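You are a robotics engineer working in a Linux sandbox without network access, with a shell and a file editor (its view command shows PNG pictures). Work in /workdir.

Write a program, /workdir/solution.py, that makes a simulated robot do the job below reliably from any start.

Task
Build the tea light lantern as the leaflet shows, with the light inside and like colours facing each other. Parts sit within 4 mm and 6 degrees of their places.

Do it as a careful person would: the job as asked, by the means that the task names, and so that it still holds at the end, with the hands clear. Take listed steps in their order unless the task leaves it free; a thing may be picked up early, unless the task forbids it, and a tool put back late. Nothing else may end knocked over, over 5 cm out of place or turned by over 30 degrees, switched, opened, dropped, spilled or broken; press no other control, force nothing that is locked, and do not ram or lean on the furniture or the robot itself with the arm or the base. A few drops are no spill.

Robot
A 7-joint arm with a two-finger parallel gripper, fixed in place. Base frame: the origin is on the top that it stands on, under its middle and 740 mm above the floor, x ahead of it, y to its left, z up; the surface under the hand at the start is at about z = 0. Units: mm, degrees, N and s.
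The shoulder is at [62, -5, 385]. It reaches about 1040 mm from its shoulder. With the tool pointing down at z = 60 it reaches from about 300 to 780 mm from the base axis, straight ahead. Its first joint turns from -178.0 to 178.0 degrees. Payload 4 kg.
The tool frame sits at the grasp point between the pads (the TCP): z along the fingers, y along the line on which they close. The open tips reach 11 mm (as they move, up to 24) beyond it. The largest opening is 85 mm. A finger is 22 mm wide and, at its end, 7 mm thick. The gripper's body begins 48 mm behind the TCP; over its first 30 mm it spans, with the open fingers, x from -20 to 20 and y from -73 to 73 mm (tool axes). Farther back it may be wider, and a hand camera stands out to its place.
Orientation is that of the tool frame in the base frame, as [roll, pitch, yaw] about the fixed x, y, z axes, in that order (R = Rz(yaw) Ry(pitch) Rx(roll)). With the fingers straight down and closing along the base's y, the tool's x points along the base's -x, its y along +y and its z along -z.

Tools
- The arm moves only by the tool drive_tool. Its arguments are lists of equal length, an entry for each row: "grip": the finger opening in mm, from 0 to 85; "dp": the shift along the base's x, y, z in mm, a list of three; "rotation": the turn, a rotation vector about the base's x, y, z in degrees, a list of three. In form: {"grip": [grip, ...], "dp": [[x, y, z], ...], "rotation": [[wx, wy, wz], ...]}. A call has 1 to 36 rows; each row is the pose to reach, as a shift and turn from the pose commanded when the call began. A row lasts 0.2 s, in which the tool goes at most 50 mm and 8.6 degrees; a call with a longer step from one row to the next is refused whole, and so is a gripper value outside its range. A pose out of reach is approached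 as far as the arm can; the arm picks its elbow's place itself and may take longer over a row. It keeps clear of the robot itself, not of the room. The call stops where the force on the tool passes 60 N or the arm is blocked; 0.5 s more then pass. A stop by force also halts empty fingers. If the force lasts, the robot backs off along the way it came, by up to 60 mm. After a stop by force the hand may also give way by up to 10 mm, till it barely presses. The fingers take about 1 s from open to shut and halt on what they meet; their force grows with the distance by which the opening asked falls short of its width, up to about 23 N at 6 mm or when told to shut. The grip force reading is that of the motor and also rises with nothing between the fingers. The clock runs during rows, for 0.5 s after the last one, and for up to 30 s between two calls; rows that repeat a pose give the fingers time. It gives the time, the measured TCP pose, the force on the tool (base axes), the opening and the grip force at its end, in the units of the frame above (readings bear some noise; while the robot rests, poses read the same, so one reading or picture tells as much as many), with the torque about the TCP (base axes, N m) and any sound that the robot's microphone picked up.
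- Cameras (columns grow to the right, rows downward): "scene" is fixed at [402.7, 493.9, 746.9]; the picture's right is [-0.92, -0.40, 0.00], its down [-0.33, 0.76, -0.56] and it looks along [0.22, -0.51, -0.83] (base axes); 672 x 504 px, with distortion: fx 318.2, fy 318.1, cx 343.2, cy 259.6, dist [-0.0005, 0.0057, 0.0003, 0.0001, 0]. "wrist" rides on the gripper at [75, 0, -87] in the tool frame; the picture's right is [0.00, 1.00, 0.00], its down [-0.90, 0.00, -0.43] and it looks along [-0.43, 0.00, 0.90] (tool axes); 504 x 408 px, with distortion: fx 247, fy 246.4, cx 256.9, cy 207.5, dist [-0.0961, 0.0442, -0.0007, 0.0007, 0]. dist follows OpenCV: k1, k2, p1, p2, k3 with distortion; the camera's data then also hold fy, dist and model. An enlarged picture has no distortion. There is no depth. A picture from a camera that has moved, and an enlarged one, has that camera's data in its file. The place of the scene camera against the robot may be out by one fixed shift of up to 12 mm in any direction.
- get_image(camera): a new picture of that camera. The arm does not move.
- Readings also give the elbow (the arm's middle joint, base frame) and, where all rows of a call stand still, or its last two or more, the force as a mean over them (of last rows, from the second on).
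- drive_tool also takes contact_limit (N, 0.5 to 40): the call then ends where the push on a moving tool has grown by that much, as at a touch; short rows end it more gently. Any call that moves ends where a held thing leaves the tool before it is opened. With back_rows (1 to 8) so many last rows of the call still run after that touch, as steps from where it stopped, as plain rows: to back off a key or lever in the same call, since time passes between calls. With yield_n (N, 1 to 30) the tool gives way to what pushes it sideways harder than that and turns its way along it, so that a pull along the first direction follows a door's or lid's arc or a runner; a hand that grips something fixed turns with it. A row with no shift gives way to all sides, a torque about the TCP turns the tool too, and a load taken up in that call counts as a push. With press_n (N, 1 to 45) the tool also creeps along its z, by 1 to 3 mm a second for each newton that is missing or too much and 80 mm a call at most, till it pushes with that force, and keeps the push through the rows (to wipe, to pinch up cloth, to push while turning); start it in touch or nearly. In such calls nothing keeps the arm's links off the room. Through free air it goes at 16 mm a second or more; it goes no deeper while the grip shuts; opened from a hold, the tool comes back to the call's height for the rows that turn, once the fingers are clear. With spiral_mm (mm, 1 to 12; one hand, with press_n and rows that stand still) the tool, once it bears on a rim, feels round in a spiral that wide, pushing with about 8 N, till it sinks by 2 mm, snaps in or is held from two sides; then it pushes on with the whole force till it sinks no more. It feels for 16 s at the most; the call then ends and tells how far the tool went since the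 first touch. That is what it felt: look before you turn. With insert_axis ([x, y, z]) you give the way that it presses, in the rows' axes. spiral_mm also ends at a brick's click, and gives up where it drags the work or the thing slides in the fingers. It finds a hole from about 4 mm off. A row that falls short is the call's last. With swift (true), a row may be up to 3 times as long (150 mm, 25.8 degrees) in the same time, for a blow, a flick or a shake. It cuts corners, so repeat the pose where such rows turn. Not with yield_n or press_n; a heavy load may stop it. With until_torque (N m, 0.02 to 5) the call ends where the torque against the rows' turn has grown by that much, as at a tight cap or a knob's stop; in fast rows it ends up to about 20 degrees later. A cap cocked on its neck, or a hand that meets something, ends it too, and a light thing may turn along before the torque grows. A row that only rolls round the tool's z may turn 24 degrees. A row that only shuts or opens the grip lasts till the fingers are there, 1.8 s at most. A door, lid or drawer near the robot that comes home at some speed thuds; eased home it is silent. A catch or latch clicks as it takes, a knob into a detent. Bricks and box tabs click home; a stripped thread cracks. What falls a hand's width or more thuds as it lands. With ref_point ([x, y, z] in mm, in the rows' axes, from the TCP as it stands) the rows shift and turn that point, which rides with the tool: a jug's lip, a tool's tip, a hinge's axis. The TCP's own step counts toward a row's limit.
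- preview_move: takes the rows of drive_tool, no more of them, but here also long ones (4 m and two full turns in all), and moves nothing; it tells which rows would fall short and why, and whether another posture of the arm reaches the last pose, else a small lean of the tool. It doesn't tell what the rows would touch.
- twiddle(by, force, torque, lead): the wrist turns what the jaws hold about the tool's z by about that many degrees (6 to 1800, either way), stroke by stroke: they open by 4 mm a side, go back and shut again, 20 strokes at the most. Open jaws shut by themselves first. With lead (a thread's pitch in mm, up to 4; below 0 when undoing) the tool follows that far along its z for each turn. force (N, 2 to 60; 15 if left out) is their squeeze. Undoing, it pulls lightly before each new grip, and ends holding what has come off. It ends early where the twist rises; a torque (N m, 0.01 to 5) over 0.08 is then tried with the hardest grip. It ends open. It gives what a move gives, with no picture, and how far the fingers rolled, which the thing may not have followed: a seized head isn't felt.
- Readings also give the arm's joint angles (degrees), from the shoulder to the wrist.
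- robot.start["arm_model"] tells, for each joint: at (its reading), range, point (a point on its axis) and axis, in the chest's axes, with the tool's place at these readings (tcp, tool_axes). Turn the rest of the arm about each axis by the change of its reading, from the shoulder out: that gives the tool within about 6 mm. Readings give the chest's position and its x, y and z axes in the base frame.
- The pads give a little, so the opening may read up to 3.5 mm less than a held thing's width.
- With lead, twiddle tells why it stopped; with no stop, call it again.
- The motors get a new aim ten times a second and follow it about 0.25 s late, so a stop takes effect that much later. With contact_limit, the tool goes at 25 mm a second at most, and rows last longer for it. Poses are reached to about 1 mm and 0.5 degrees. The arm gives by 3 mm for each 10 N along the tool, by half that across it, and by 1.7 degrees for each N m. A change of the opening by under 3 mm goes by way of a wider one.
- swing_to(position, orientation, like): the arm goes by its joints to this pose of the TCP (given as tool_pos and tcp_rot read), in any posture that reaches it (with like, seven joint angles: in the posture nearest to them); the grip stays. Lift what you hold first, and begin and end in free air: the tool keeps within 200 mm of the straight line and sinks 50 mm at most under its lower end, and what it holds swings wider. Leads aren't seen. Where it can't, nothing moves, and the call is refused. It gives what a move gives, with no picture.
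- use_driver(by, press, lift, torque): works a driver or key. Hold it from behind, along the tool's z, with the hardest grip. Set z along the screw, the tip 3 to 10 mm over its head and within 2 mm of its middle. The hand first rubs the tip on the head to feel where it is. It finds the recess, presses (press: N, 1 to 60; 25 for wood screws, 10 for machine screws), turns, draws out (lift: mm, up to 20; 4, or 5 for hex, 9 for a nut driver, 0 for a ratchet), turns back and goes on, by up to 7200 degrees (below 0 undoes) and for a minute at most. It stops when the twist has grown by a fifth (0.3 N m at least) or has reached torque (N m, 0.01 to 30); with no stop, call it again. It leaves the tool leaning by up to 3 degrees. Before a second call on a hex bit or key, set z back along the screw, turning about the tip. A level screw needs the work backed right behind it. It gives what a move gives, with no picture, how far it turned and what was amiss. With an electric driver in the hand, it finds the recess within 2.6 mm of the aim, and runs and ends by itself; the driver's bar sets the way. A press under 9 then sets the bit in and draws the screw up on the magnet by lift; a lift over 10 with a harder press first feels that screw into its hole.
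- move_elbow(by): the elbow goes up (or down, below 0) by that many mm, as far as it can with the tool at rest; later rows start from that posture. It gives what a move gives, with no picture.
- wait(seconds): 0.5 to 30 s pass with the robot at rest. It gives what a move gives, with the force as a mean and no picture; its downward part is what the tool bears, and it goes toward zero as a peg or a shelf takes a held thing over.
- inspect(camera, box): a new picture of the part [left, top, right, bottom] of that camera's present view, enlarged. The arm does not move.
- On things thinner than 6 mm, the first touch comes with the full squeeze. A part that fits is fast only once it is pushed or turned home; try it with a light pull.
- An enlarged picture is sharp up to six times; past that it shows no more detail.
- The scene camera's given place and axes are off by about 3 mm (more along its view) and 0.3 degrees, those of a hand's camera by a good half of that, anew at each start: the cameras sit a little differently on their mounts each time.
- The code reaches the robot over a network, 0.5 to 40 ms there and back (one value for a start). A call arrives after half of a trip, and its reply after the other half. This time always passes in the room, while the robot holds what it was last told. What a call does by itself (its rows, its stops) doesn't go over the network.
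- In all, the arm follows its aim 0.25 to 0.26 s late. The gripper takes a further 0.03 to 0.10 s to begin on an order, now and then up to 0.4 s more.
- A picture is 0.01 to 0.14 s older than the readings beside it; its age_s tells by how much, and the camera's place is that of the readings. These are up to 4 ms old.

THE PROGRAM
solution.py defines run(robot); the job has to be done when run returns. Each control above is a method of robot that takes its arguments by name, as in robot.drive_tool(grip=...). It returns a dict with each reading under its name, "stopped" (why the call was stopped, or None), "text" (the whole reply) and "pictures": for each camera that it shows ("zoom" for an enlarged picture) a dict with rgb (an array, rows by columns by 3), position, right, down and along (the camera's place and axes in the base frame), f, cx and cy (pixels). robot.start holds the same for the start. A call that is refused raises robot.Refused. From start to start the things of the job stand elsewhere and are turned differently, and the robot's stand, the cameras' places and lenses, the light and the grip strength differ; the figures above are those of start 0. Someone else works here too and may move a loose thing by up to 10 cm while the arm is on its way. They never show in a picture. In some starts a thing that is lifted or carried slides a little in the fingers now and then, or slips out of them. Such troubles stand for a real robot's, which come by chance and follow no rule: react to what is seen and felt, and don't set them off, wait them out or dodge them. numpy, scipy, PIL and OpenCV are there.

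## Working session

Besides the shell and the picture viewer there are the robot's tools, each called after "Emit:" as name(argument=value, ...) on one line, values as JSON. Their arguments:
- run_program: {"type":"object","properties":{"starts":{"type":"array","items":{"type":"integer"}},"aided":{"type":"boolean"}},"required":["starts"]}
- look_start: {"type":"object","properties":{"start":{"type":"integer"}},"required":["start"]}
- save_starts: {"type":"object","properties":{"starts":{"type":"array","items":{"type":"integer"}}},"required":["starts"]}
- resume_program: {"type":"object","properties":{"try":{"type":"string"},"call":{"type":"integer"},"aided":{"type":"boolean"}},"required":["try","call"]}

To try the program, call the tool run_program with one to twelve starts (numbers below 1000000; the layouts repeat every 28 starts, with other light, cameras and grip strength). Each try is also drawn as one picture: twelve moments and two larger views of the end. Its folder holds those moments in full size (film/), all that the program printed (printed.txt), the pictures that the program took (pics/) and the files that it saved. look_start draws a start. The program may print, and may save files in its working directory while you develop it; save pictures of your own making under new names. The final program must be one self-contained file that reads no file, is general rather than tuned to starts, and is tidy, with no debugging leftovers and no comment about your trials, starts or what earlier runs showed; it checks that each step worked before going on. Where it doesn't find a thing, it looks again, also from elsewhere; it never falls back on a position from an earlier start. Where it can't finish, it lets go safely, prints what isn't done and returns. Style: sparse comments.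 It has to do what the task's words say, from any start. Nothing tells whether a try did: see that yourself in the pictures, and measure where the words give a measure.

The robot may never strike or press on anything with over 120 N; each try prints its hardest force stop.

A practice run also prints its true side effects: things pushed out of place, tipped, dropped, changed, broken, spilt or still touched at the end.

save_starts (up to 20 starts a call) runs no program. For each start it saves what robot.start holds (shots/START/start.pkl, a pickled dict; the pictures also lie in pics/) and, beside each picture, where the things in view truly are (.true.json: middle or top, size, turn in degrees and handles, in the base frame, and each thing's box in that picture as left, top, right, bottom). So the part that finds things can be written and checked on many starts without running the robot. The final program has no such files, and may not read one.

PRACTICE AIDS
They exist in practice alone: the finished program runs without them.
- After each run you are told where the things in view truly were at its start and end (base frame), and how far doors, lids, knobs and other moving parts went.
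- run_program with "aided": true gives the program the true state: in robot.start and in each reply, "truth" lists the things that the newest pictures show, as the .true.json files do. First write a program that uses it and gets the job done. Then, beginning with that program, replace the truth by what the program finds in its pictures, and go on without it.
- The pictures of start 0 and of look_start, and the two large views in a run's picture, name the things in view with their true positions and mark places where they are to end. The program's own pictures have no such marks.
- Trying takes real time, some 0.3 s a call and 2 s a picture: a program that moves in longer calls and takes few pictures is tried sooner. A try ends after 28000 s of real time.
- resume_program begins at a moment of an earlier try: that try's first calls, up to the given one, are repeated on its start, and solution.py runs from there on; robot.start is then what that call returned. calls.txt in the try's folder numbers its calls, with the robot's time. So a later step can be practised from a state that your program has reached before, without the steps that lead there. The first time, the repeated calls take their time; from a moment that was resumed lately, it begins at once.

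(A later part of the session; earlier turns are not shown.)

```bash
cd /workdir; sh mk.sh; cat src/a_base.py src/b_arm.py
```

```text
1676 solution.py
"""Builds the tea light lantern: light, four posts, red panels, blue panels, roof.

Poses are 4x4 matrices in the base frame (mm, degrees). The kit frame has its origin under the
plinth's middle, x towards the rack of posts and y away from the leaflet.
"""
import contextlib
import functools
import itertools
import operator
from dataclasses import dataclass, field, replace

import cv2
import numpy as np
from numpy.linalg import inv, norm
from scipy.interpolate import CubicSpline
from scipy.spatial.transform import Rotation

# ---------------------------------------------------------------- poses

FLIP = np.diag([1.0, -1.0, -1.0, 1.0])
first = operator.itemgetter(0)


def pose(p=(0, 0, 0), yaw=0, tilt=(0, 0)):
    return nudge(np.r_[p, 0, 0, yaw]) @ nudge(np.r_[0, 0, 0, tilt, 0])


def nudge(d):
    """Pose(s) from a shift and a rotation vector."""
    d = np.asarray(d, float)
    T = np.tile(np.eye(4), d.shape[:-1] + (1, 1))
    T[..., :3, :3] = Rotation.from_rotvec(np.radians(d[..., 3:])).as_matrix()
    T[..., :3, 3] = d[..., :3]
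    return T


def rotvec(R):
    return Rotation.from_matrix(R[:3, :3]).as_rotvec(degrees=True)


def apply(T, P):
    return np.asarray(P, float) @ T[:3, :3].T + T[:3, 3]


def shifted(T, d):
    T = T.copy()
    T[:3, 3] += d
    return T


def raised(T, dz):
    return shifted(T, (0, 0, dz))


def unit(v):
    return v / (norm(v, axis=-1, keepdims=True) + 1e-9)


def wrap(angle):
    return (angle + 180) % 360 - 180


def lean(T):
    return np.degrees(np.arccos(np.clip(T[2, 2], -1, 1)))


def heading(T):
    """Yaw of a pose that is a turn about the vertical followed by a tilt."""
    return np.degrees(np.arctan2(T[1, 0] - T[0, 1], T[0, 0] + T[1, 1]))


def apart(A, B, point=(0, 0, 0)):
    """Distance at a point and angle between two poses."""
    return norm(apply(A, point) - apply(B, point)), norm(rotvec(inv(A) @ B))


def rigid(A):
    u, _, vt = np.linalg.svd(A)
    return u @ vt


def grown(box, margin):
    return np.add(box, (-margin, margin) * 3)


def box_points(boxes, pitch):
    """Points on the faces of boxes given as (x0, x1, y0, y1, z0, z1)."""
    points = []
    for b in boxes:
        lo, hi = np.array(b[::2], float), np.array(b[1::2], float)
        axes = [np.linspace(a, c, 2 + int((c - a) / pitch)) for a, c in zip(lo, hi)]
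        grid = np.stack(np.meshgrid(*axes), -1).reshape(-1, 3)
        points.append(grid[((grid == lo) | (grid == hi)).any(1)])
    return np.vstack(points)


def clearance(points, solids, least=1000):
    """Least distance from points to solids, each a (pose, box); negative inside."""
    for T, b in solids:
        Q = T[:3, :3].T @ points.T - (T[:3, 3] @ T[:3, :3])[:, None]
        out = np.maximum(np.array(b)[::2, None] - Q, Q - np.array(b)[1::2, None])
        out = out[:, out.max(0) < least]
        least = (norm(np.maximum(out, 0), axis=0) + np.minimum(out.max(0), 0)).min(initial=least)
    return least


class Failure(Exception):
    pass


# ---------------------------------------------------------------- the robot

SHOULDER = np.array([60.0, 0.0, 385.0])
UPPER_ARM, FOREARM, HAND = 420.8, 314.3, 309.5
STAND = [(np.eye(4), b) for b in ((-95, 130, -135, 225, 0, 102), (10, 110, -50, 50, 0, 440),
                                  (-105, -15, 120, 210, 0, 900))]


def finger_reach(gap):
    """How far the finger tips stand out beyond the TCP."""
    return 24 - 57.15 * (0.996 - np.sqrt(1 - (gap / 114.3 - 0.088) ** 2))


def finger_boxes(gap):
    tip, half = finger_reach(gap), gap / 2
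    one = [(-11, 11, half, half + 7.5, tip - 38, tip), (-12, 12, half + 5, half + 14, tip - 42, tip - 14),
           (-19, 19, half + 2, half + 30, -55, tip - 40)]
    return one + [(a, b, -d, -c, e, f) for a, b, c, d, e, f in one]


@functools.cache
def hand_points(gap, pitch=17):
    near = finger_boxes(gap) + [(-20, 20, -73, 73, -78, -48), (50, 100, -22, 22, -120, -72),
                                (-70, -35, -22, 22, -130, -75), (-38, 38, -60, 60, -100, -78)]
    far = [(-42, 42, -42, 42, -350, -100), (30, 90, -50, 50, -200, -135)]
    return np.vstack([box_points(near, pitch), box_points(far, 2 * pitch)])


def bearing(T):
    """Direction of the wrist, seen from the shoulder."""
    wrist = T[:3, 3] - HAND * T[:3, 2] - SHOULDER
    return np.degrees(np.arctan2(wrist[1], wrist[0]))


def top_elbow(T):
    """Wrist and highest elbow for a tool pose, from the shoulder; None if out of reach."""
    wrist = T[:3, 3] - HAND * T[:3, 2] - SHOULDER
    d = norm(wrist)
    if not 252 < d < 727 or np.hypot(*wrist[:2]) < 150:
        return None
    along = wrist / d
    up = np.array([0, 0, 1.0]) - along * along[2]
    a = (d * d + UPPER_ARM ** 2 - FOREARM ** 2) / (2 * d)
    return wrist, along * a + up / norm(up) * np.sqrt(UPPER_ARM ** 2 - a * a)


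def elbow_off(T, elbow):
    links = top_elbow(T)
    return np.zeros(3) if links is None else SHOULDER + links[1] - elbow


def strain(T):
    """Cost of a tool pose for the arm: 0 at ease, infinite beyond its joints' ranges."""
    links = top_elbow(T) if T[2, 2] < -0.2 else None
    if links is None:
        return np.inf
    wrist, elbow = links
    x, y, z = (wrist - elbow) / FOREARM
    c, s = wrist[:2] / np.hypot(*wrist[:2])
    R = np.array([(c * z, s * z, -c * x - s * y), (-s, c, 0), (x, y, z)]) @ T[:3, :3]
    droop, bend = np.degrees([np.arcsin(R[0, 2]), np.arccos(min(R[2, 2], 1))])
    twist = abs(wrap(180 - heading(R)) + np.degrees(np.arctan2(R[1, 2], max(R[0, 2], 0.2))))
    if bend > 110 or twist > 160 or droop < -10:  # bent backwards, the wrist would flip over
        return np.inf
    d = norm(wrist)
    return (0.7 * max(0, d - 700) + 0.5 * max(0, 280 - d) + max(0, bend - 95) + 0.8 * max(0, 10 - droop)
            + 0.3 * max(0, twist - 110) + 0.01 * twist)


def to_coords(T, near=None):
    """Position, yaw and tilt of a tool pose; yaw is unwrapped about `near` or the arm's bearing."""
    near = bearing(T) if near is None else near
    yaw = near + wrap(heading(T @ FLIP) - near)
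    return np.r_[T[:3, 3], yaw, rotvec(pose(yaw=-yaw) @ T @ FLIP)[:2]]


def from_coords(q):
    return pose(q[:3], q[3], q[4:]) @ FLIP


def steps(waypoints, step=40, turn=8):
    """Tool poses along straight legs between waypoints in coordinates."""
    poses = []
    for a, b in zip(waypoints, waypoints[1:]):
        n = int(np.ceil(max(norm(b[:3] - a[:3]) / step, norm(b[3:] - a[3:]) / turn) - 1e-6))
        poses += [from_coords(a + (b - a) * (i + 1) / n) for i in range(n)]
    return poses


def lifted(q, z):
    """Coordinates raised towards a height, as far as they stay in reach."""
    while z > q[2] and strain(from_coords(np.r_[q[:2], z, q[3:]])) == np.inf:
        z -= 15
    return np.r_[q[:2], max(z, q[2]), q[3:]]


def plain_ways(start, goal):
    """Waypoints up, across and down, the lowest first."""
    middle = (start[:2] + goal[:2]) / 2 - SHOULDER[:2]
    easy = SHOULDER[:2] + middle * 450 / norm(middle)
    for z in min(start[2], goal[2]) + np.arange(0, 301, 30):
        turns = [[np.r_[xy, z, start[3:]], np.r_[xy, z, goal[3:]]] for xy in (goal[:2], start[:2], easy)]
        upright = [np.r_[q[:2], z, q[3], 0, 0] for q in (start, goal)]
        for via in [[], *turns, upright]:
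            yield [start, lifted(start, z), *via, lifted(goal, z), goal]


def detours(start, goal):
    """Waypoints that leave and enter cramped places sideways."""
    dice = np.random.default_rng(0)
    for _ in range(600):
        a, b = (lifted(q, q[2] + dice.uniform(0, 250)) for q in (start, goal))
        via = [np.r_[q[:2], 270, q[3], 0, 0] + dice.normal(0, (70, 70, 30, 25, 8, 8)) for q in (start, goal)]
        yield [start, a, *via, b, goal]


def is_clear(way, points, solids, margin):
    """Whether a way is in reach and, between its first and last leg, keeps `points` off the solids."""
    poses = [from_coords(way[1])] + steps(way[1:-1], 18, 8)
    return (all(strain(T) < np.inf for T in poses[1:])
            and all(clearance(np.vstack([apply(T, points) for T in poses[k::4]]), solids, margin + 1) > margin
                    for k in range(min(4, len(poses)))))


class Arm:
    def __init__(self, robot):
        self.robot = robot
        self.read(robot.start)
        self.aim = self.T.copy()
        self.opening = 85.0
        self.yaw = bearing(self.T) + robot.start["joint angles"][6]

    def read(self, reply):
        self.reply = reply
        self.T = np.eye(4)
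        self.T[:3, :3] = Rotation.from_euler("xyz", reply["tcp_rot"], degrees=True).as_matrix()
        self.T[:3, 3] = reply["tool_pos"]
        self.gap = reply["finger_gap"]

    def coords(self):
        return to_coords(self.aim, self.yaw)

    def drive(self, poses, **options):
        """Runs through the poses; False if the arm was stopped or fell short."""
        for k in range(0, len(poses), 36):
            rows, begin = poses[k:k + 36], self.aim
            self.read(self.robot.drive_tool(
                grip=[float(self.opening)] * len(rows),
                dp=[(T[:3, 3] - begin[:3, 3]).tolist() for T in rows],
                rotation=[rotvec(T[:3, :3] @ begin[:3, :3].T).tolist() for T in rows], **options))
            short = "out of reach" in self.reply["text"] and norm(self.T[:3, 3] - rows[-1][:3, 3]) > 6
            done = not (self.reply["stopped"] or short)
            if not done:
                miss = [norm(T[:3, 3] - self.T[:3, 3]) + norm(rotvec(inv(T) @ self.T)) for T in rows]
                rows = rows[:int(np.argmin(miss)) + 1]
            for T in rows:
                self.yaw = to_coords(T, self.yaw)[3]
            self.aim = rows[-1].copy()
            if not done:
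                way = self.aim[:3, 3] - begin[:3, 3]
                if "row's line" in (self.reply["stopped"] or "") and norm(way) > 0:
                    self.aim[:3, 3] += way * ((self.T[:3, 3] - self.aim[:3, 3]) @ way) / (way @ way)
                else:
                    self.aim = self.T.copy()
                return False
        return True

    def follow(self, waypoints, step=40, **options):
        poses = steps(waypoints, step) or [self.aim]
        return self.drive(poses + poses[-1:], **options)

    def line(self, T, step=40, **options):
        return self.follow([self.coords(), to_coords(T, self.yaw)], step, **options)

    def slide(self, d, step=30, **options):
        return self.line(shifted(self.aim, d), step, **options)

    def servo(self, T, tolerance, point=(0, 0, 0), **options):
        """Corrects the aim until `point`, given in the tool frame, reads where T would put it."""
        for _ in range(7):
            at = apply(self.T, point)
            shift, turn = apply(T, point) - at, rotvec(T[:3, :3] @ self.T[:3, :3].T)
            if norm(shift[:2]) < tolerance and abs(shift[2]) < 1.5 and norm(turn) < 0.5:
                break
            gain = 1 if norm(shift) > 3 else 0.6
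            move = nudge(np.r_[at + gain * shift, turn * (norm(turn) > 0.25)]) @ pose(-at)
            if not self.line(move @ self.aim, 12, **options):
                return False
        return True

    def grip(self, opening):
        self.opening = opening
        self.drive([self.aim] * 2)

    def foresee(self, joints, T):
        """The joint angles and the elbow after a short move to T, by the least change of the joints."""
        model = self.robot.start["arm_model"]
        for _ in range(3):
            M, points, axes = pose(self.robot.start["chest position"]), [], []
            for point, axis, turn in zip(model["point"], unit(np.array(model["axis"])), joints - model["at"]):
                points.append(apply(M, point))
                axes.append(M[:3, :3] @ axis)
                M = M @ nudge(np.r_[point, turn * axis]) @ pose(-np.array(point))
            tcp, R = apply(M, model["tcp"]), M[:3, :3] @ np.transpose(model["tool_axes"])
            jacobian = np.c_[np.radians(np.cross(axes, tcp - points)), axes].T
            joints = joints + np.linalg.pinv(jacobian) @ np.r_[T[:3, 3] - tcp, rotvec(T[:3, :3] @ R.T)]
        return joints, points[3]

    def lift_elbow(self):
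        """Turning the hand swings the elbow out sideways, where it could meet the room."""
        off = elbow_off(self.T, self.reply["elbow"])
        if norm(off) > 70 and off[2] > 3:
            self.read(self.robot.move_elbow(by=float(off[2] + 10)))

    def unwind(self):
        """Swings back to an easy posture, high up, when the wrist has flipped over or reached a stop."""
        roll, bend, twist = self.reply["joint angles"][4:]
        if (bend < 0 and abs(roll) > 90) or abs(bend) > 115 or abs(twist) > 173:
            self.slide((0, 0, max(0, 420 - self.T[2, 3])))
            yaw = float(bearing(self.T))
            with contextlib.suppress(self.robot.Refused):
                self.read(self.robot.swing_to(position=apply(pose(yaw=yaw), (500, 0, 420)).tolist(),
                                              orientation=[180, 0, yaw], like=[yaw, 25, 0, 80, 0, 75, 0]))
                self.aim, self.yaw = self.T.copy(), yaw

    def travel(self, waypoints):
        """Follows a route, with halts to keep the elbow up; False if the arm was stopped."""
        self.lift_elbow()
        piece, joints = [], np.array(self.reply["joint angles"])
        for T in steps(waypoints) or [self.aim]:
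            piece.append(T)
            joints, elbow = self.foresee(joints, T)
            if norm(elbow_off(T, elbow)) > 95 and len(piece) > 1:
                if not self.drive(piece):
                    return False
                self.lift_elbow()
                piece, joints = [], np.array(self.reply["joint angles"])
        return self.drive(piece + [T])
```

```bash
cd /workdir; cat src/b_shapes.py src/c_vision.py src/d_find.py
```

```text
# ---------------------------------------------------------------- the parts

WHITE, GOLD, RED, BLUE, DARK, EDGE, HIDDEN = range(7)


def edge(a, b, one, two, tone, count=None):
    """Samples along an edge: point, direction, the normals of its two faces, tone and weight."""
    count = count or int(np.clip(norm(b - a) / 4, 3, 10))
    points = a + (b - a) * ((np.arange(count) + 1) / (count + 1))[:, None]
    weight = 0.3 if count == 1 else 1.5 / count ** 0.7
    return np.c_[points, np.tile(np.r_[unit(b - a), one, two, tone, weight], (count, 1))]


def sides(outline):
    ahead = np.roll(outline, -1, 0)
    return ahead, unit(np.c_[(ahead - outline)[:, ::-1] * (1, -1), np.zeros(len(outline))])


def rim(outline, z, tone, up=1):
    """The level edges of an outline, which runs anticlockwise round a body, clockwise round a hole."""
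    count = 1 if len(outline) > 20 else None
    return np.vstack([edge(np.r_[a, z], np.r_[b, z], (0, 0, up), n, tone, count)
                      for a, b, n in zip(outline, *sides(outline))])


def prism(outline, z0, z1, tone):
    normals = sides(outline)[1]
    rails = [edge(np.r_[a, z0], np.r_[a, z1], m, n, tone)
             for a, m, n in zip(outline, np.roll(normals, 1, 0), normals) if np.cross(m, n)[2] > 0]
    return np.vstack(rails + [rim(outline, z0, tone, -1), rim(outline, z1, tone)])


def lathe(radii, heights, count, tone, weight):
    """Samples of a smooth round surface; they have no direction."""
    z = np.linspace(heights[0], heights[-1], 2 * count + 1)[1::2]
    ring, rows = circle(1), []
    for r, slope, level in zip(*(CubicSpline(heights, radii)(z, order) for order in (0, 1)), z):
        n = unit(np.c_[ring, np.full(48, -slope)])
        rows.append(np.c_[ring * r, np.full(48, level), 0 * n, n, n, np.tile([tone, weight], (48, 1))])
    return np.vstack(rows)


def circle(radius, count=48):
    angles = np.arange(count) * 2 * np.pi / count
    return radius * np.c_[np.cos(angles), np.sin(angles)]


def oblong(a, b=None):
    return np.array([[1, -1], [1, 1], [-1, 1], [-1, -1]]) * np.array([a, b or a], float)


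def block(a, z0, z1):
    return -a, a, -a, a, z0, z1


def patch(points, normal, area):
    """Samples of a coloured surface: point and normal, which is as long as the sample's area."""
    return np.c_[points, np.broadcast_to(np.multiply(normal, area / len(points)), np.shape(points))]


def turned(rows, yaws):
    """Copies of edge or surface samples, turned about z."""
    n = min(rows.shape[1], 12)
    return np.vstack([np.c_[apply(pose(yaw=yaw), rows[:, :n].reshape(-1, 3)).reshape(-1, n), rows[:, n:]]
                      for yaw in yaws])


def lattice(x, y, z):
    return np.stack(np.meshgrid(x, y, z), -1).reshape(-1, 3)


@dataclass(eq=False)
class Shape:
    bounds: tuple
    hull: list  # boxes round it
    boxes: list  # boxes within it
    rows: np.ndarray  # edge samples
    tone: int = GOLD
    skin: np.ndarray = None  # surface samples of that tone
    bare: tuple = (0, 0, 0)  # the normal of faces whose rim has no tone

    def middle(self):
        return np.array([0, 0, sum(self.bounds[4:]) / 2])

    def corners(self, margin=0, below=0):
        return box_points([grown(self.bounds, margin) - (0, 0, 0, 0, below, 0)], 500)

    def resting(self, F, tilt, roll=0):
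        """Its pose on the level frame F, when turned about its axis and then tilted."""
        T = F @ pose(tilt=(0, tilt)) @ pose(-self.middle(), roll)
        return raised(T, F[2, 3] - apply(T, box_points(self.hull, 500))[:, 2].min())


def plinth_shape():
    edges = [rim(oblong(58), 32, WHITE), rim(circle(25), 38, GOLD), rim(circle(19.8)[::-1], 38, GOLD)]
    edges += [rim(oblong(6.25)[::-1] + c, 32, WHITE) for c in oblong(SPACING)]
    hull = [block(25, 0, 38), block(58, 0, 32), block(67, 0, 21)]
    return Shape(block(67, 0, 38), hull, [block(57.5, 8, 31.8)], np.vstack(edges))


def light_shape():
    flame = (2.5, 3.9, 4.1, 3.4, 2.45, 1.3, 0.5), (20, 23, 26, 30, 33, 36, 38)
    edges = [rim(circle(19), 2.2, WHITE, -1), rim(circle(19), 18, WHITE), lathe((19, 19), (4, 16), 2, WHITE, 0.2),
             lathe(*flame, 16, GOLD, 0.1)]
    skin = lathe(*flame, 8, GOLD, 1)[::6]
    return Shape(block(19, 0, 38), [block(19, 0, 18), block(4, 0, 38)], [block(13, 0, 18), block(2.2, 18, 32)],
                 np.vstack(edges), GOLD, patch(skin[:, :3], skin[:, 6:9], 330))


def post_shape():
    outline = np.array([(-9, -9), (9, -9), (9, -3.1), (4.5, -3.1), (4.5, 3.1), (9, 3.1), (9, 9), (3.1, 9),
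                        (3.1, 4.5), (-3.1, 4.5), (-3.1, 9), (-9, 9)])
    boxes = [(-9, 4.5, -9, 4.5, 0, 100), (3.1, 9, 3.1, 9, 0, 100), (-9, 9, -9, -3.1, 0, 100),
             (-9, -3.1, -9, 9, 0, 100), block(6, -14, 0)]
    side = patch(lattice(9, (-7, 0, 7), np.linspace(2, 98, 11)), (1, 0, 0), 1800)
    skin = np.vstack([side, patch(lattice((0, 7), 7, 100), (0, 0, 1), 70)])
    tenon = prism(oblong(6), -13.5, 0, GOLD)
    edges = [prism(outline, 0, 100, GOLD), tenon[tenon[:, 5] > 0.5], rim(oblong(4), -17, GOLD, -1)]
    return Shape(block(9, -17, 100), [block(9, -17, 100)], boxes, np.vstack(edges), GOLD, turned(skin, QUARTERS))


def panel_shape(tone):
    edges = prism(oblong(36.5, 2.5), 5, 99, tone)
    edges[abs(edges[:, 4]) > 0.5, 13] *= 2.5  # seen edge-on, only the short edges place it
    t = np.linspace(0.3, 2 * np.pi - 0.3, 41)
    drop = np.c_[26.6 * np.sin(t) * np.sin(t / 2) ** 0.93, 0 * t + 2.5, 52.8 + 34.5 * np.cos(t)]
    face, centre = np.array([0, 1.0, 0]), np.array([0, 2.5, 46])
    paint = np.vstack([edge(a, b, face, unit(np.cross(unit(b - a), face) - 3 * face), tone, 1)
                       for a, b in zip(drop, drop[1:])])
    paint[:, 13] = 1.5
    skin = [patch(centre + k * (drop[::2] - centre), face, area) for k, area in ((0.9, 800), (0.68, 650), (0.35, 500))]
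    skin += [patch(lattice(36.5, 0, np.linspace(8, 96, 9)), (1, 0, 0), 470),
             patch(lattice((5, 19, 33), 0, 99), (0, 0, 1), 180)]
    box = (-37, 37, -2.5, 2.5, 0, 99)
    return Shape(box, [box], [(-36.5, 36.5, -2.5, 2.5, 5, 99)], np.vstack([edges, turned(paint, (0, 180))]),
                 tone, turned(np.vstack(skin), (0, 180)), face)


def roof_shape():
    boxes = [block(*step[:3]) for step in STEPS] + [block(10, 28, 48)]
    skin = [patch(lattice(a - inset, np.linspace(6 - a, a - 12, 6), z), (0, 0, 1), 12 * (a - 6))
            for a, _, z, _ in STEPS[1::2] for inset in (2, 9)]
    edges = [rim(oblong(a), z, tone) for a, _, z, tone in STEPS] + [rim(oblong(58), 8.6, WHITE, -1)]
    return Shape(block(58, 0, 50), boxes + [block(33, 0, 9)], boxes, np.vstack(edges), GOLD,
                 turned(np.vstack(skin), QUARTERS))


PLINTH_TOP, SPACING, QUARTERS = 32, 42, (0, 90, 180, 270)
STEPS = [(58 - 12 * k, 8.6 + 5 * k, 13.6 + 5 * k, (WHITE, GOLD)[k % 2]) for k in range(4)]
PLINTH, LIGHT, POST, ROOF = plinth_shape(), light_shape(), post_shape(), roof_shape()
PANELS = {tone: panel_shape(tone) for tone in (RED, BLUE)}

# ---------------------------------------------------------------- seeing

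TRUST = np.array([0.4, 0.4, 0.8, 0.7])


def ramp(x, zero, one):
    return np.clip((x - zero) / (one - zero), 0, 1)


def tones(rgb):
    """How white, gold, red, blue and dark each pixel is, from 0 to 1."""
    r, g, b = cv2.split(rgb + 5)
    warm, ruddy = (r - b) / (r + b), (r - g) / (r + g)
    white = ramp(np.log(b), 3.3, 5.4) * ramp(abs(warm - 0.03), 0.3, 0.08)
    gold = ramp(warm, 0.15, 0.55) * ramp(ruddy, 0.45, 0.3)
    red = ramp(ruddy - 0.6 * (g - b).clip(0) / (g + b), 0.09, 0.3)
    dark = ramp(np.log(r), 5.2, 4.0) * ramp(abs(warm), 0.3, 0.12)
    return np.dstack([white, gold, red, ramp(-warm, 0.05, 0.22), dark])


def contrast(rgb):
    """How much of an edge each pixel lies on, from 0 to 1."""
    slope = norm(np.dstack([cv2.Sobel(np.log(rgb + 10), -1, *order) for order in ((1, 0), (0, 1))]), axis=-1)
    slope = cv2.dilate(slope, np.ones((3, 3)))
    return slope / (slope + 0.5)


def sample(image, uv):
    flat = uv.reshape(len(uv), -1, 2).astype(np.float32)
    found = cv2.remap(image, flat, None, cv2.INTER_LINEAR, borderMode=cv2.BORDER_REPLICATE)
    return found.reshape(uv.shape[:-1] + image.shape[2:])


def blocked(eye, points, solids):
    """Which points lie behind one of the solids."""
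    hidden = np.zeros(len(points), bool)
    for T, b in solids:
        origin = (eye - T[:3, 3]) @ T[:3, :3]
        ray = (points - eye) @ T[:3, :3] + 1e-9
        lo, hi = (np.array(b[::2]) - origin) / ray, (np.array(b[1::2]) - origin) / ray
        enter, leave = np.minimum(lo, hi).max(1), np.maximum(lo, hi).min(1)
        hidden |= (enter < leave) & (enter < 1) & (leave > 0)
    return hidden


class View:
    """A picture, its camera (corrected by `mount`) and the solids that may hide things in it."""

    def __init__(self, picture, mount=np.zeros(6), screens=()):
        self.lens, self.screens = picture, list(screens)
        self.given = pose(picture["position"])
        self.given[:3, :3] = rigid(np.array([picture[k] for k in ("right", "down", "along")]).T)
        self.T = self.given @ nudge(mount)
        self.rgb = cv2.GaussianBlur(picture["rgb"].astype(np.float32), (0, 0), 0.7)
        self.tones = tones(self.rgb)
        self.size = np.array(self.rgb.shape[1::-1])

    def project(self, P, T=None):
        T, lens = self.T if T is None else T, self.lens
        Q = (P - T[:3, 3]) @ T[:3, :3]
        x, y = np.moveaxis(Q[..., :2] / np.maximum(Q[..., 2:], 1), -1, 0)
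        if lens.get("dist") is not None:
            k1, k2, p1, p2, k3 = lens["dist"]
            r = np.minimum(x * x + y * y, 3)
            s = 1 + r * (k1 + r * (k2 + r * k3))
            x, y = x * s + 2 * p1 * x * y + p2 * (r + 2 * x * x), y * s + 2 * p2 * x * y + p1 * (r + 2 * y * y)
        return np.stack([lens["cx"] + lens["f"] * x, lens["cy"] + lens.get("fy", lens["f"]) * y], -1)

    def inside(self, uv, border=3):
        return ((uv > border) & (uv < self.size - 1 - border)).all(-1)

    def scale(self, P):
        """Pixels per millimetre at a point."""
        return self.lens["f"] / max((P - self.T[:3, 3]) @ self.T[:3, 2], 20)

    def shows(self, P, screens=()):
        return self.inside(self.project(P)) & ~blocked(self.T[:3, 3], P, [*self.screens, *screens])

    def edges(self, shape, T, others=()):
        """The shape's samples that can be seen at a pose: rows, outward steps and which are outline."""
        eye = apply(inv(T), self.T[:3, 3])
        P, along, one, two = (shape.rows[:, k:k + 3] for k in (0, 3, 6, 9))
        sight = unit(eye - P)
        a, b = (one * sight).sum(1), (two * sight).sum(1)
        smooth = ~along.any(1)
        along = np.where(smooth[:, None], np.cross(one, sight), along)
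        across = unit(np.cross(along, sight))
        across *= np.sign((across * (one + two)).sum(1, keepdims=True))
        painted = (one * two).sum(1) < -0.5
        seen = np.where(smooth, abs(a) < 0.08, np.where(painted, a > 0.3, np.maximum(a, b) > 0.04))
        seen &= abs((along * sight).sum(1)) < 0.999
        seen &= ~blocked(eye, P + 0.6 * sight + 0.3 * (one + two), [(np.eye(4), box) for box in shape.boxes])
        seen &= self.shows(apply(T, P)) & ~blocked(self.T[:3, 3], apply(T, P + sight), others)
        bare = abs(np.where((a > b)[:, None], one, two) @ shape.bare) > 0.9
        outline = smooth | painted | (np.minimum(a, b) < 0.04) & ~bare
        return shape.rows[seen], across[seen], outline[seen]

    def profiles(self, P, outward, tone, outline, offsets):
        """Evidence for an edge at pixel offsets across each sample, and the plain gradient there."""
        uv = self.project(P)
        normal = unit(self.project(P + 0.1 * outward) - uv)
        at = uv[:, None] + offsets[:, None] * normal[:, None]
        side = normal[:, None, ::-1] * (1.2, -1.2)
        near, far = (sum(sample(self.rgb, at + k * normal[:, None] + j * side) for j in (-1, 0, 1)) / 3
                     for k in (-0.8, 0.8))
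        gradient = norm(far - near, axis=-1)
        strength = gradient / (gradient + 5 + 0.03 * (near + far).sum(-1))
        inner, outer = (sample(self.tones, at + k * normal[:, None])[np.arange(len(P)), :, tone] for k in (-2.5, 2.5))
        trust = TRUST[tone][:, None]
        agreement = np.where(outline[:, None], 1 - trust + trust * np.clip(3 * (inner - outer), -1, 1), 0.7).clip(0.05)
        return uv, normal, strength * agreement, gradient


def rough_scores(view, shape, guess, poses, others):
    """How well the colours inside and outside a shape's outline agree with each pose."""
    rows, outward, outline = view.edges(shape, guess, others)
    rows, outward = rows[outline], outward[outline]
    if len(rows) < 6:
        return np.zeros(len(poses))
    scores = 0
    for depth in (0.9, 2.2):
        for sign in (1, -1):
            P = (rows[:, :3] - sign * depth * outward) @ poses[:, :3, :3].transpose(0, 2, 1) + poses[:, None, :3, 3]
            found = sample(view.tones, view.project(P))[:, np.arange(len(rows)), rows[:, 12].astype(int)]
            scores = scores + sign * found @ rows[:, 13]
    return scores / rows[:, 13].sum()


def refine(views, shape, guess, pivot, sigma, d, others=(), reaches=(2.5, 1.5, 0.8, 0.4, 0.3)):
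    """Moves a shape's edges onto those of the pictures, from the change d of `guess` about `pivot`.

    With twelve values in sigma and d, the last six change the camera's mount.
    Returns the change, the mean evidence along the edges, the share of the outline found and the edges' weight.
    """
    def placed(d):
        return pivot @ nudge(d[:6]) @ inv(pivot) @ guess

    def camera(view, d):
        return view.given @ nudge(d[6:]) if len(d) > 6 else view.T

    def misses(d, matches):
        T = placed(d)
        return np.concatenate([((view.project(apply(T, P), camera(view, d)) - uv) * normal).sum(1) / noise
                               for view, P, uv, normal, noise in matches])

    for reach in reaches + (0,):
        T, matches, weights, grades = placed(d), [], [], []
        for view in views:
            view.T = camera(view, d)
            rows, outward, outline = view.edges(shape, T, others)
            if not len(rows):
                continue
            P = apply(T, rows[:, :3])
            scale = view.scale(P.mean(0))
            span = max(reach * scale, 2) + 1
            offsets = np.linspace(-span, span, 2 * int(min(2 * span, 24)) + 1)
            uv, normal, evidence, gradient = view.profiles(
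                P, outward @ T[:3, :3].T, rows[:, 12].astype(int), outline, offsets)
            before, here, after = gradient[:, :-2], gradient[:, 1:-1], gradient[:, 2:]
            merit = evidence[:, 1:-1] * (1 - 0.4 * (offsets[1:-1] / span) ** 2) * (here >= np.maximum(before, after))
            pick = np.arange(len(P)), merit.argmax(1)
            vertex = (before - after)[pick] / np.minimum(2 * (before - 2 * here + after)[pick], -1e-6)
            offset = offsets[1:-1][pick[1]] + np.clip(vertex, -1, 1) * (offsets[1] - offsets[0])
            noise = 0.35 + 0.08 * scale
            matches.append((view, rows[:, :3], uv + offset[:, None] * normal, normal, noise))
            weights.append(rows[:, 13] * ramp(merit[pick], 0.08, 0.45))
            grades.append(np.c_[merit[pick] / (1 + (offset / noise / 2.5) ** 4), rows[:, 13], outline])
        if not matches:
            return d, 0, 0, 0
        if not reach:
            merit, weight, outline = np.vstack(grades).T
            found = weight * outline @ ramp(merit, 0.1, 0.25) / max(weight @ outline, 2)
            return d, weight @ merit / max(weight.sum(), 2), found, weight.sum()
        r = misses(d, matches)
        J = np.stack([(misses(d + 0.01 * e, matches) - r) / 0.01 for e in np.eye(len(d))], 1)
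        step = np.zeros(len(d))
        for width in max(1, 3 * reach) * np.array([3, 2, 1, 1, 1]):
            w = np.concatenate(weights) / (1 + ((r + J @ step) / width) ** 2) ** 2
            step = -np.linalg.solve(J.T * w @ J + np.diag(sigma ** -2.0), J.T * w @ r + d / sigma ** 2)
        d = d + step


def locate(views, shape, guess, sigma, pivot=None, others=(), tries=5):
    """The pose near `guess` that fits the pictures best, and the share of its outline that is there."""
    pivot, sigma = guess if pivot is None else pivot, np.array(sigma, float)
    dice = np.random.default_rng(0)
    draws = dice.normal(size=(3000, 6)) * dice.uniform(0.1, 1.3, (3000, 1))
    poses = pivot @ nudge(draws * sigma) @ inv(pivot) @ guess
    scores = sum(rough_scores(view, shape, guess, poses, others) for view in views) / len(views)
    scores -= 0.01 * (draws ** 2).sum(1)
    corners = np.c_[shape.corners(), np.ones(8)].T
    starts = [np.zeros(6)]
    for _ in range(tries - 1):
        best = scores.argmax()
        starts.append(draws[best] * sigma)
        scores[norm((poses - poses[best]) @ corners, axis=1).max(1) < 3] = -9
    fits = [refine(views, shape, guess, pivot, sigma, d, others) for d in starts]
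    d, _, found, _ = max(fits, key=lambda fit: fit[1] - 0.002 * norm(fit[0] / sigma) ** 2)
    return pivot @ nudge(d) @ inv(pivot) @ guess, found


def marks(points, z, tone, weight):
    return [(x, y, z, tone, weight / len(points)) for x, y in points]


def square_ring(half):
    return np.vstack([oblong(half), circle(half, 4)])


POST_SLOTS = [(125 + 53 * k, 30) for k in range(4)]
PANEL_SLOTS = [(-125 - 50 * k, 35) for k in range(4)]
KIT_MARKS = np.array(
    marks(np.vstack([circle(35, 8), circle(49, 4), circle(7, 4)]), 32, WHITE, 1)
    + marks(circle(22, 8), 32, GOLD, 0.4) + marks(square_ring(82), 8, DARK, 0.7)
    + marks([(u, v) for u in range(-100, 301, 50) for v in (-140, -90)], 8, DARK, 0.7)
    + marks([(u, v) for u in range(-200, 201, 100) for v in (-180, 135)], 8, DARK, -0.4)
    + marks(POST_SLOTS, 80, GOLD, 0.3) + marks(PANEL_SLOTS, 80, DARK, -0.2))
LIGHT_MARKS = np.array(marks(circle(12, 12), 22, WHITE, 1) + marks(circle(30, 12), 22, WHITE, -1)
                       + marks(circle(30, 12), 22, HIDDEN, -0.6) + marks([(0, 0)], 32, GOLD, 0.25))
ROOF_MARKS = np.array([row for a, _, z, tone in STEPS for seen, weight in ((tone, 0.4), (WHITE + GOLD - tone, -0.2))
                       for row in marks(square_ring(a - 6), z, seen, weight)])


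def underside_marks(tilt):
    """The overturned roof is a plain square with a sharp rim."""
    border = turned(lattice(1, (-0.75, -0.25, 0.25, 0.75), 0), QUARTERS)[:, :2]
    plain = [row for tone in (EDGE, DARK, HIDDEN) for row in marks(47 * border, 9, tone, -1)]
    pattern = np.array(marks(58 * border, 9, EDGE, 1) + plain + marks(oblong(11), 0, EDGE, -0.3))
    pattern[:, :3] = apply(ROOF.resting(pose((0, 0, 6)), tilt), pattern[:, :3])
    pattern[:, 2] = 6 * np.round(pattern[:, 2] / 6)
    return pattern


def scan(view, pattern, centre, half, step, yaws, count, screens=()):
    """The likeliest level poses round `centre` for a pattern of marks (x, y, z, tone, weight)."""
    n, pad = int(2 * half / step) + 1, int(norm(pattern[:, :2], axis=1).max() / step) + 1
    axis = (np.arange(n + 2 * pad) - pad) * step - half
    x, y = np.meshgrid(centre[0] + axis, centre[1] + axis)
    image, maps = np.dstack([view.tones, contrast(view.rgb)]), {}
    for z in set(pattern[:, 2]):
        P = np.dstack([x, y, np.full(x.shape, z)])
        seen = view.shows(P.reshape(-1, 3), screens).reshape(*x.shape, 1)
        layers = np.dstack([sample(image, view.project(P)) * seen, ~seen])
        maps[z] = cv2.split(cv2.GaussianBlur(layers, (0, 0), 0.7))
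    scores = np.zeros((len(yaws), n, n), np.float32)
    for score, yaw in zip(scores, yaws):
        cells = np.round(apply(pose(yaw=yaw), pattern[:, :3]) / step).astype(int) + pad
        for (i, j, _), (z, tone, weight) in zip(cells, pattern[:, 2:].tolist()):
            score += weight * maps[z][int(tone)][j:j + n, i:i + n]
    best, turn, found = scores.max(0), scores.argmax(0), []
    x, y = x[pad:-pad, pad:-pad], y[pad:-pad, pad:-pad]
    for _ in range(count):
        at = np.unravel_index(best.argmax(), best.shape)
        found.append((float(best[at]), pose((x[at], y[at], 0), yaws[turn[at]])))
        best[np.hypot(x - x[at], y - y[at]) < 30] = -9
    return found


def clues(view, tone, lookalikes):
    """Odds, for each pixel, that it shows a tone that none of the known lookalikes accounts for."""
    r, g, b = cv2.split(view.rgb + 5)
    brass = ramp((g - b) / (g + b), 0.2, 0.29) * ramp((r - g) / (r + g), 0.4, 0.3)
    odds = (brass if tone == GOLD else view.tones[..., tone]) - 0.2
    known = np.zeros(odds.shape, np.uint8)
    for T, box in lookalikes:
        uv = view.project(apply(T, box_points([grown(box, 2.5)], 30)))
        cv2.fillConvexPoly(known, cv2.convexHull(uv.clip(-5000, 5000).astype(np.int32)), 1)
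    return np.where(known, np.minimum(odds, 0), odds)


def distinct(poses, gain, shape, count):
    """The best poses, passing over any that is much like a better one."""
    normal = poses[:, :3, :3] @ shape.bare
    traits = np.c_[poses[:, :3] @ np.r_[shape.middle(), 1], 40 * poses[:, :3, 2],
                   30 * (normal[:, None] * normal[..., None]).reshape(-1, 9)]
    chosen = []
    for k in np.argsort(-gain):
        if len(chosen) < count and (norm(traits[chosen] - traits[k], axis=1) > 10).all():
            chosen.append(k)
    return poses[chosen], gain[chosen]


def match_skin(views, shape, spot, half, lookalikes):
    """The poses round a spot, however tilted, whose coloured surface covers the most clues; the best first."""
    maps = [np.pad(clues(view, shape.tone, lookalikes), 1) for view in views]

    def odds(P):
        return [sample(image, view.project(P) + 1) for view, image in zip(views, maps)]

    def gains(poses):
        P, normals = (shape.skin[:, k:k + 3] @ poses[:, :3, :3].transpose(0, 2, 1) for k in (0, 3))
        P += poses[:, None, :3, 3]
        areas = [(normals * unit(view.T[:3, 3] - P)).sum(-1).clip(0) for view in views]
        shares = (np.array(odds(P)) * areas).sum(2) / norm(shape.skin[:, 3:], axis=1).sum()
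        return (shares.mean(0) + shares.min(0)) / 2 + 0.005 * P[..., 2].min(1).clip(None, 0)

    dice, across = np.random.default_rng(0), np.arange(-half, half + 1, 4)
    cells = lattice(spot[0] + across, spot[1] + across, np.arange(2, 200, 4))
    votes = sum(odds(cells.reshape(10 * len(across), -1, 3))).clip(0).ravel() ** 6 + 1e-9
    cells = cells[dice.choice(len(cells), 12000, p=votes / votes.sum())]
    turns = Rotation.random(len(cells), 1).as_rotvec(degrees=True)
    turns[::3, :2] *= 0.15  # a third of them stand nearly upright
    poses = nudge(np.c_[cells, turns]) @ nudge(np.c_[-dice.choice(shape.skin[:, :3], len(cells)), 0 * cells])
    centre = pose(shape.skin[:, :3].mean(0))
    size = np.repeat((norm(shape.skin[:, :3] - centre[:3, 3], axis=1).max(), 100), 3)
    gain = gains(poses)
    for keep, spread in zip(np.geomspace(150, 8, 24).astype(int), np.geomspace(0.3, 0.03, 24)):
        parents = distinct(poses, gain, shape, keep)[0] @ centre
        d = dice.normal(size=(len(parents), 30, 6)) * dice.uniform(0, spread, (len(parents), 30, 1)) * size
        d[:, 0] = 0
        poses = parents[:, None] @ nudge(d.reshape(-1, 6)).reshape(-1, 30, 4, 4) @ inv(centre)
        gain = gains(poses.reshape(-1, 4, 4)).reshape(-1, 30)
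        poses, gain = poses[np.arange(len(poses)), gain.argmax(1)], gain.max(1)
    poses, gain = distinct(poses, gain, shape, 4)
    return list(poses[gain > max(0.012, 0.6 * gain[0])])


def best_variant(views, shape, guesses, sigma, others):
    """Of several rough poses, the one whose edges fit best, and the share of its outline found."""
    fits = []
    for T in guesses:
        pivot = T @ pose(shape.skin[:, :3].mean(0))
        d, evidence, found, weight = refine(views, shape, T, pivot, sigma, np.zeros(6), others,
                                            (5, 4, 3, 2, 1.5, 1, 0.5, 0.3))
        T = pivot @ nudge(d) @ inv(pivot) @ T
        sunk = max(0, -2 - clearance(apply(T, box_points(shape.boxes, 8)), others)) * (lean(T) > 10)
        fits.append(((evidence - 0.2) * weight - 3 * sunk, T, found))
    return max(fits, key=first)[1:]
```

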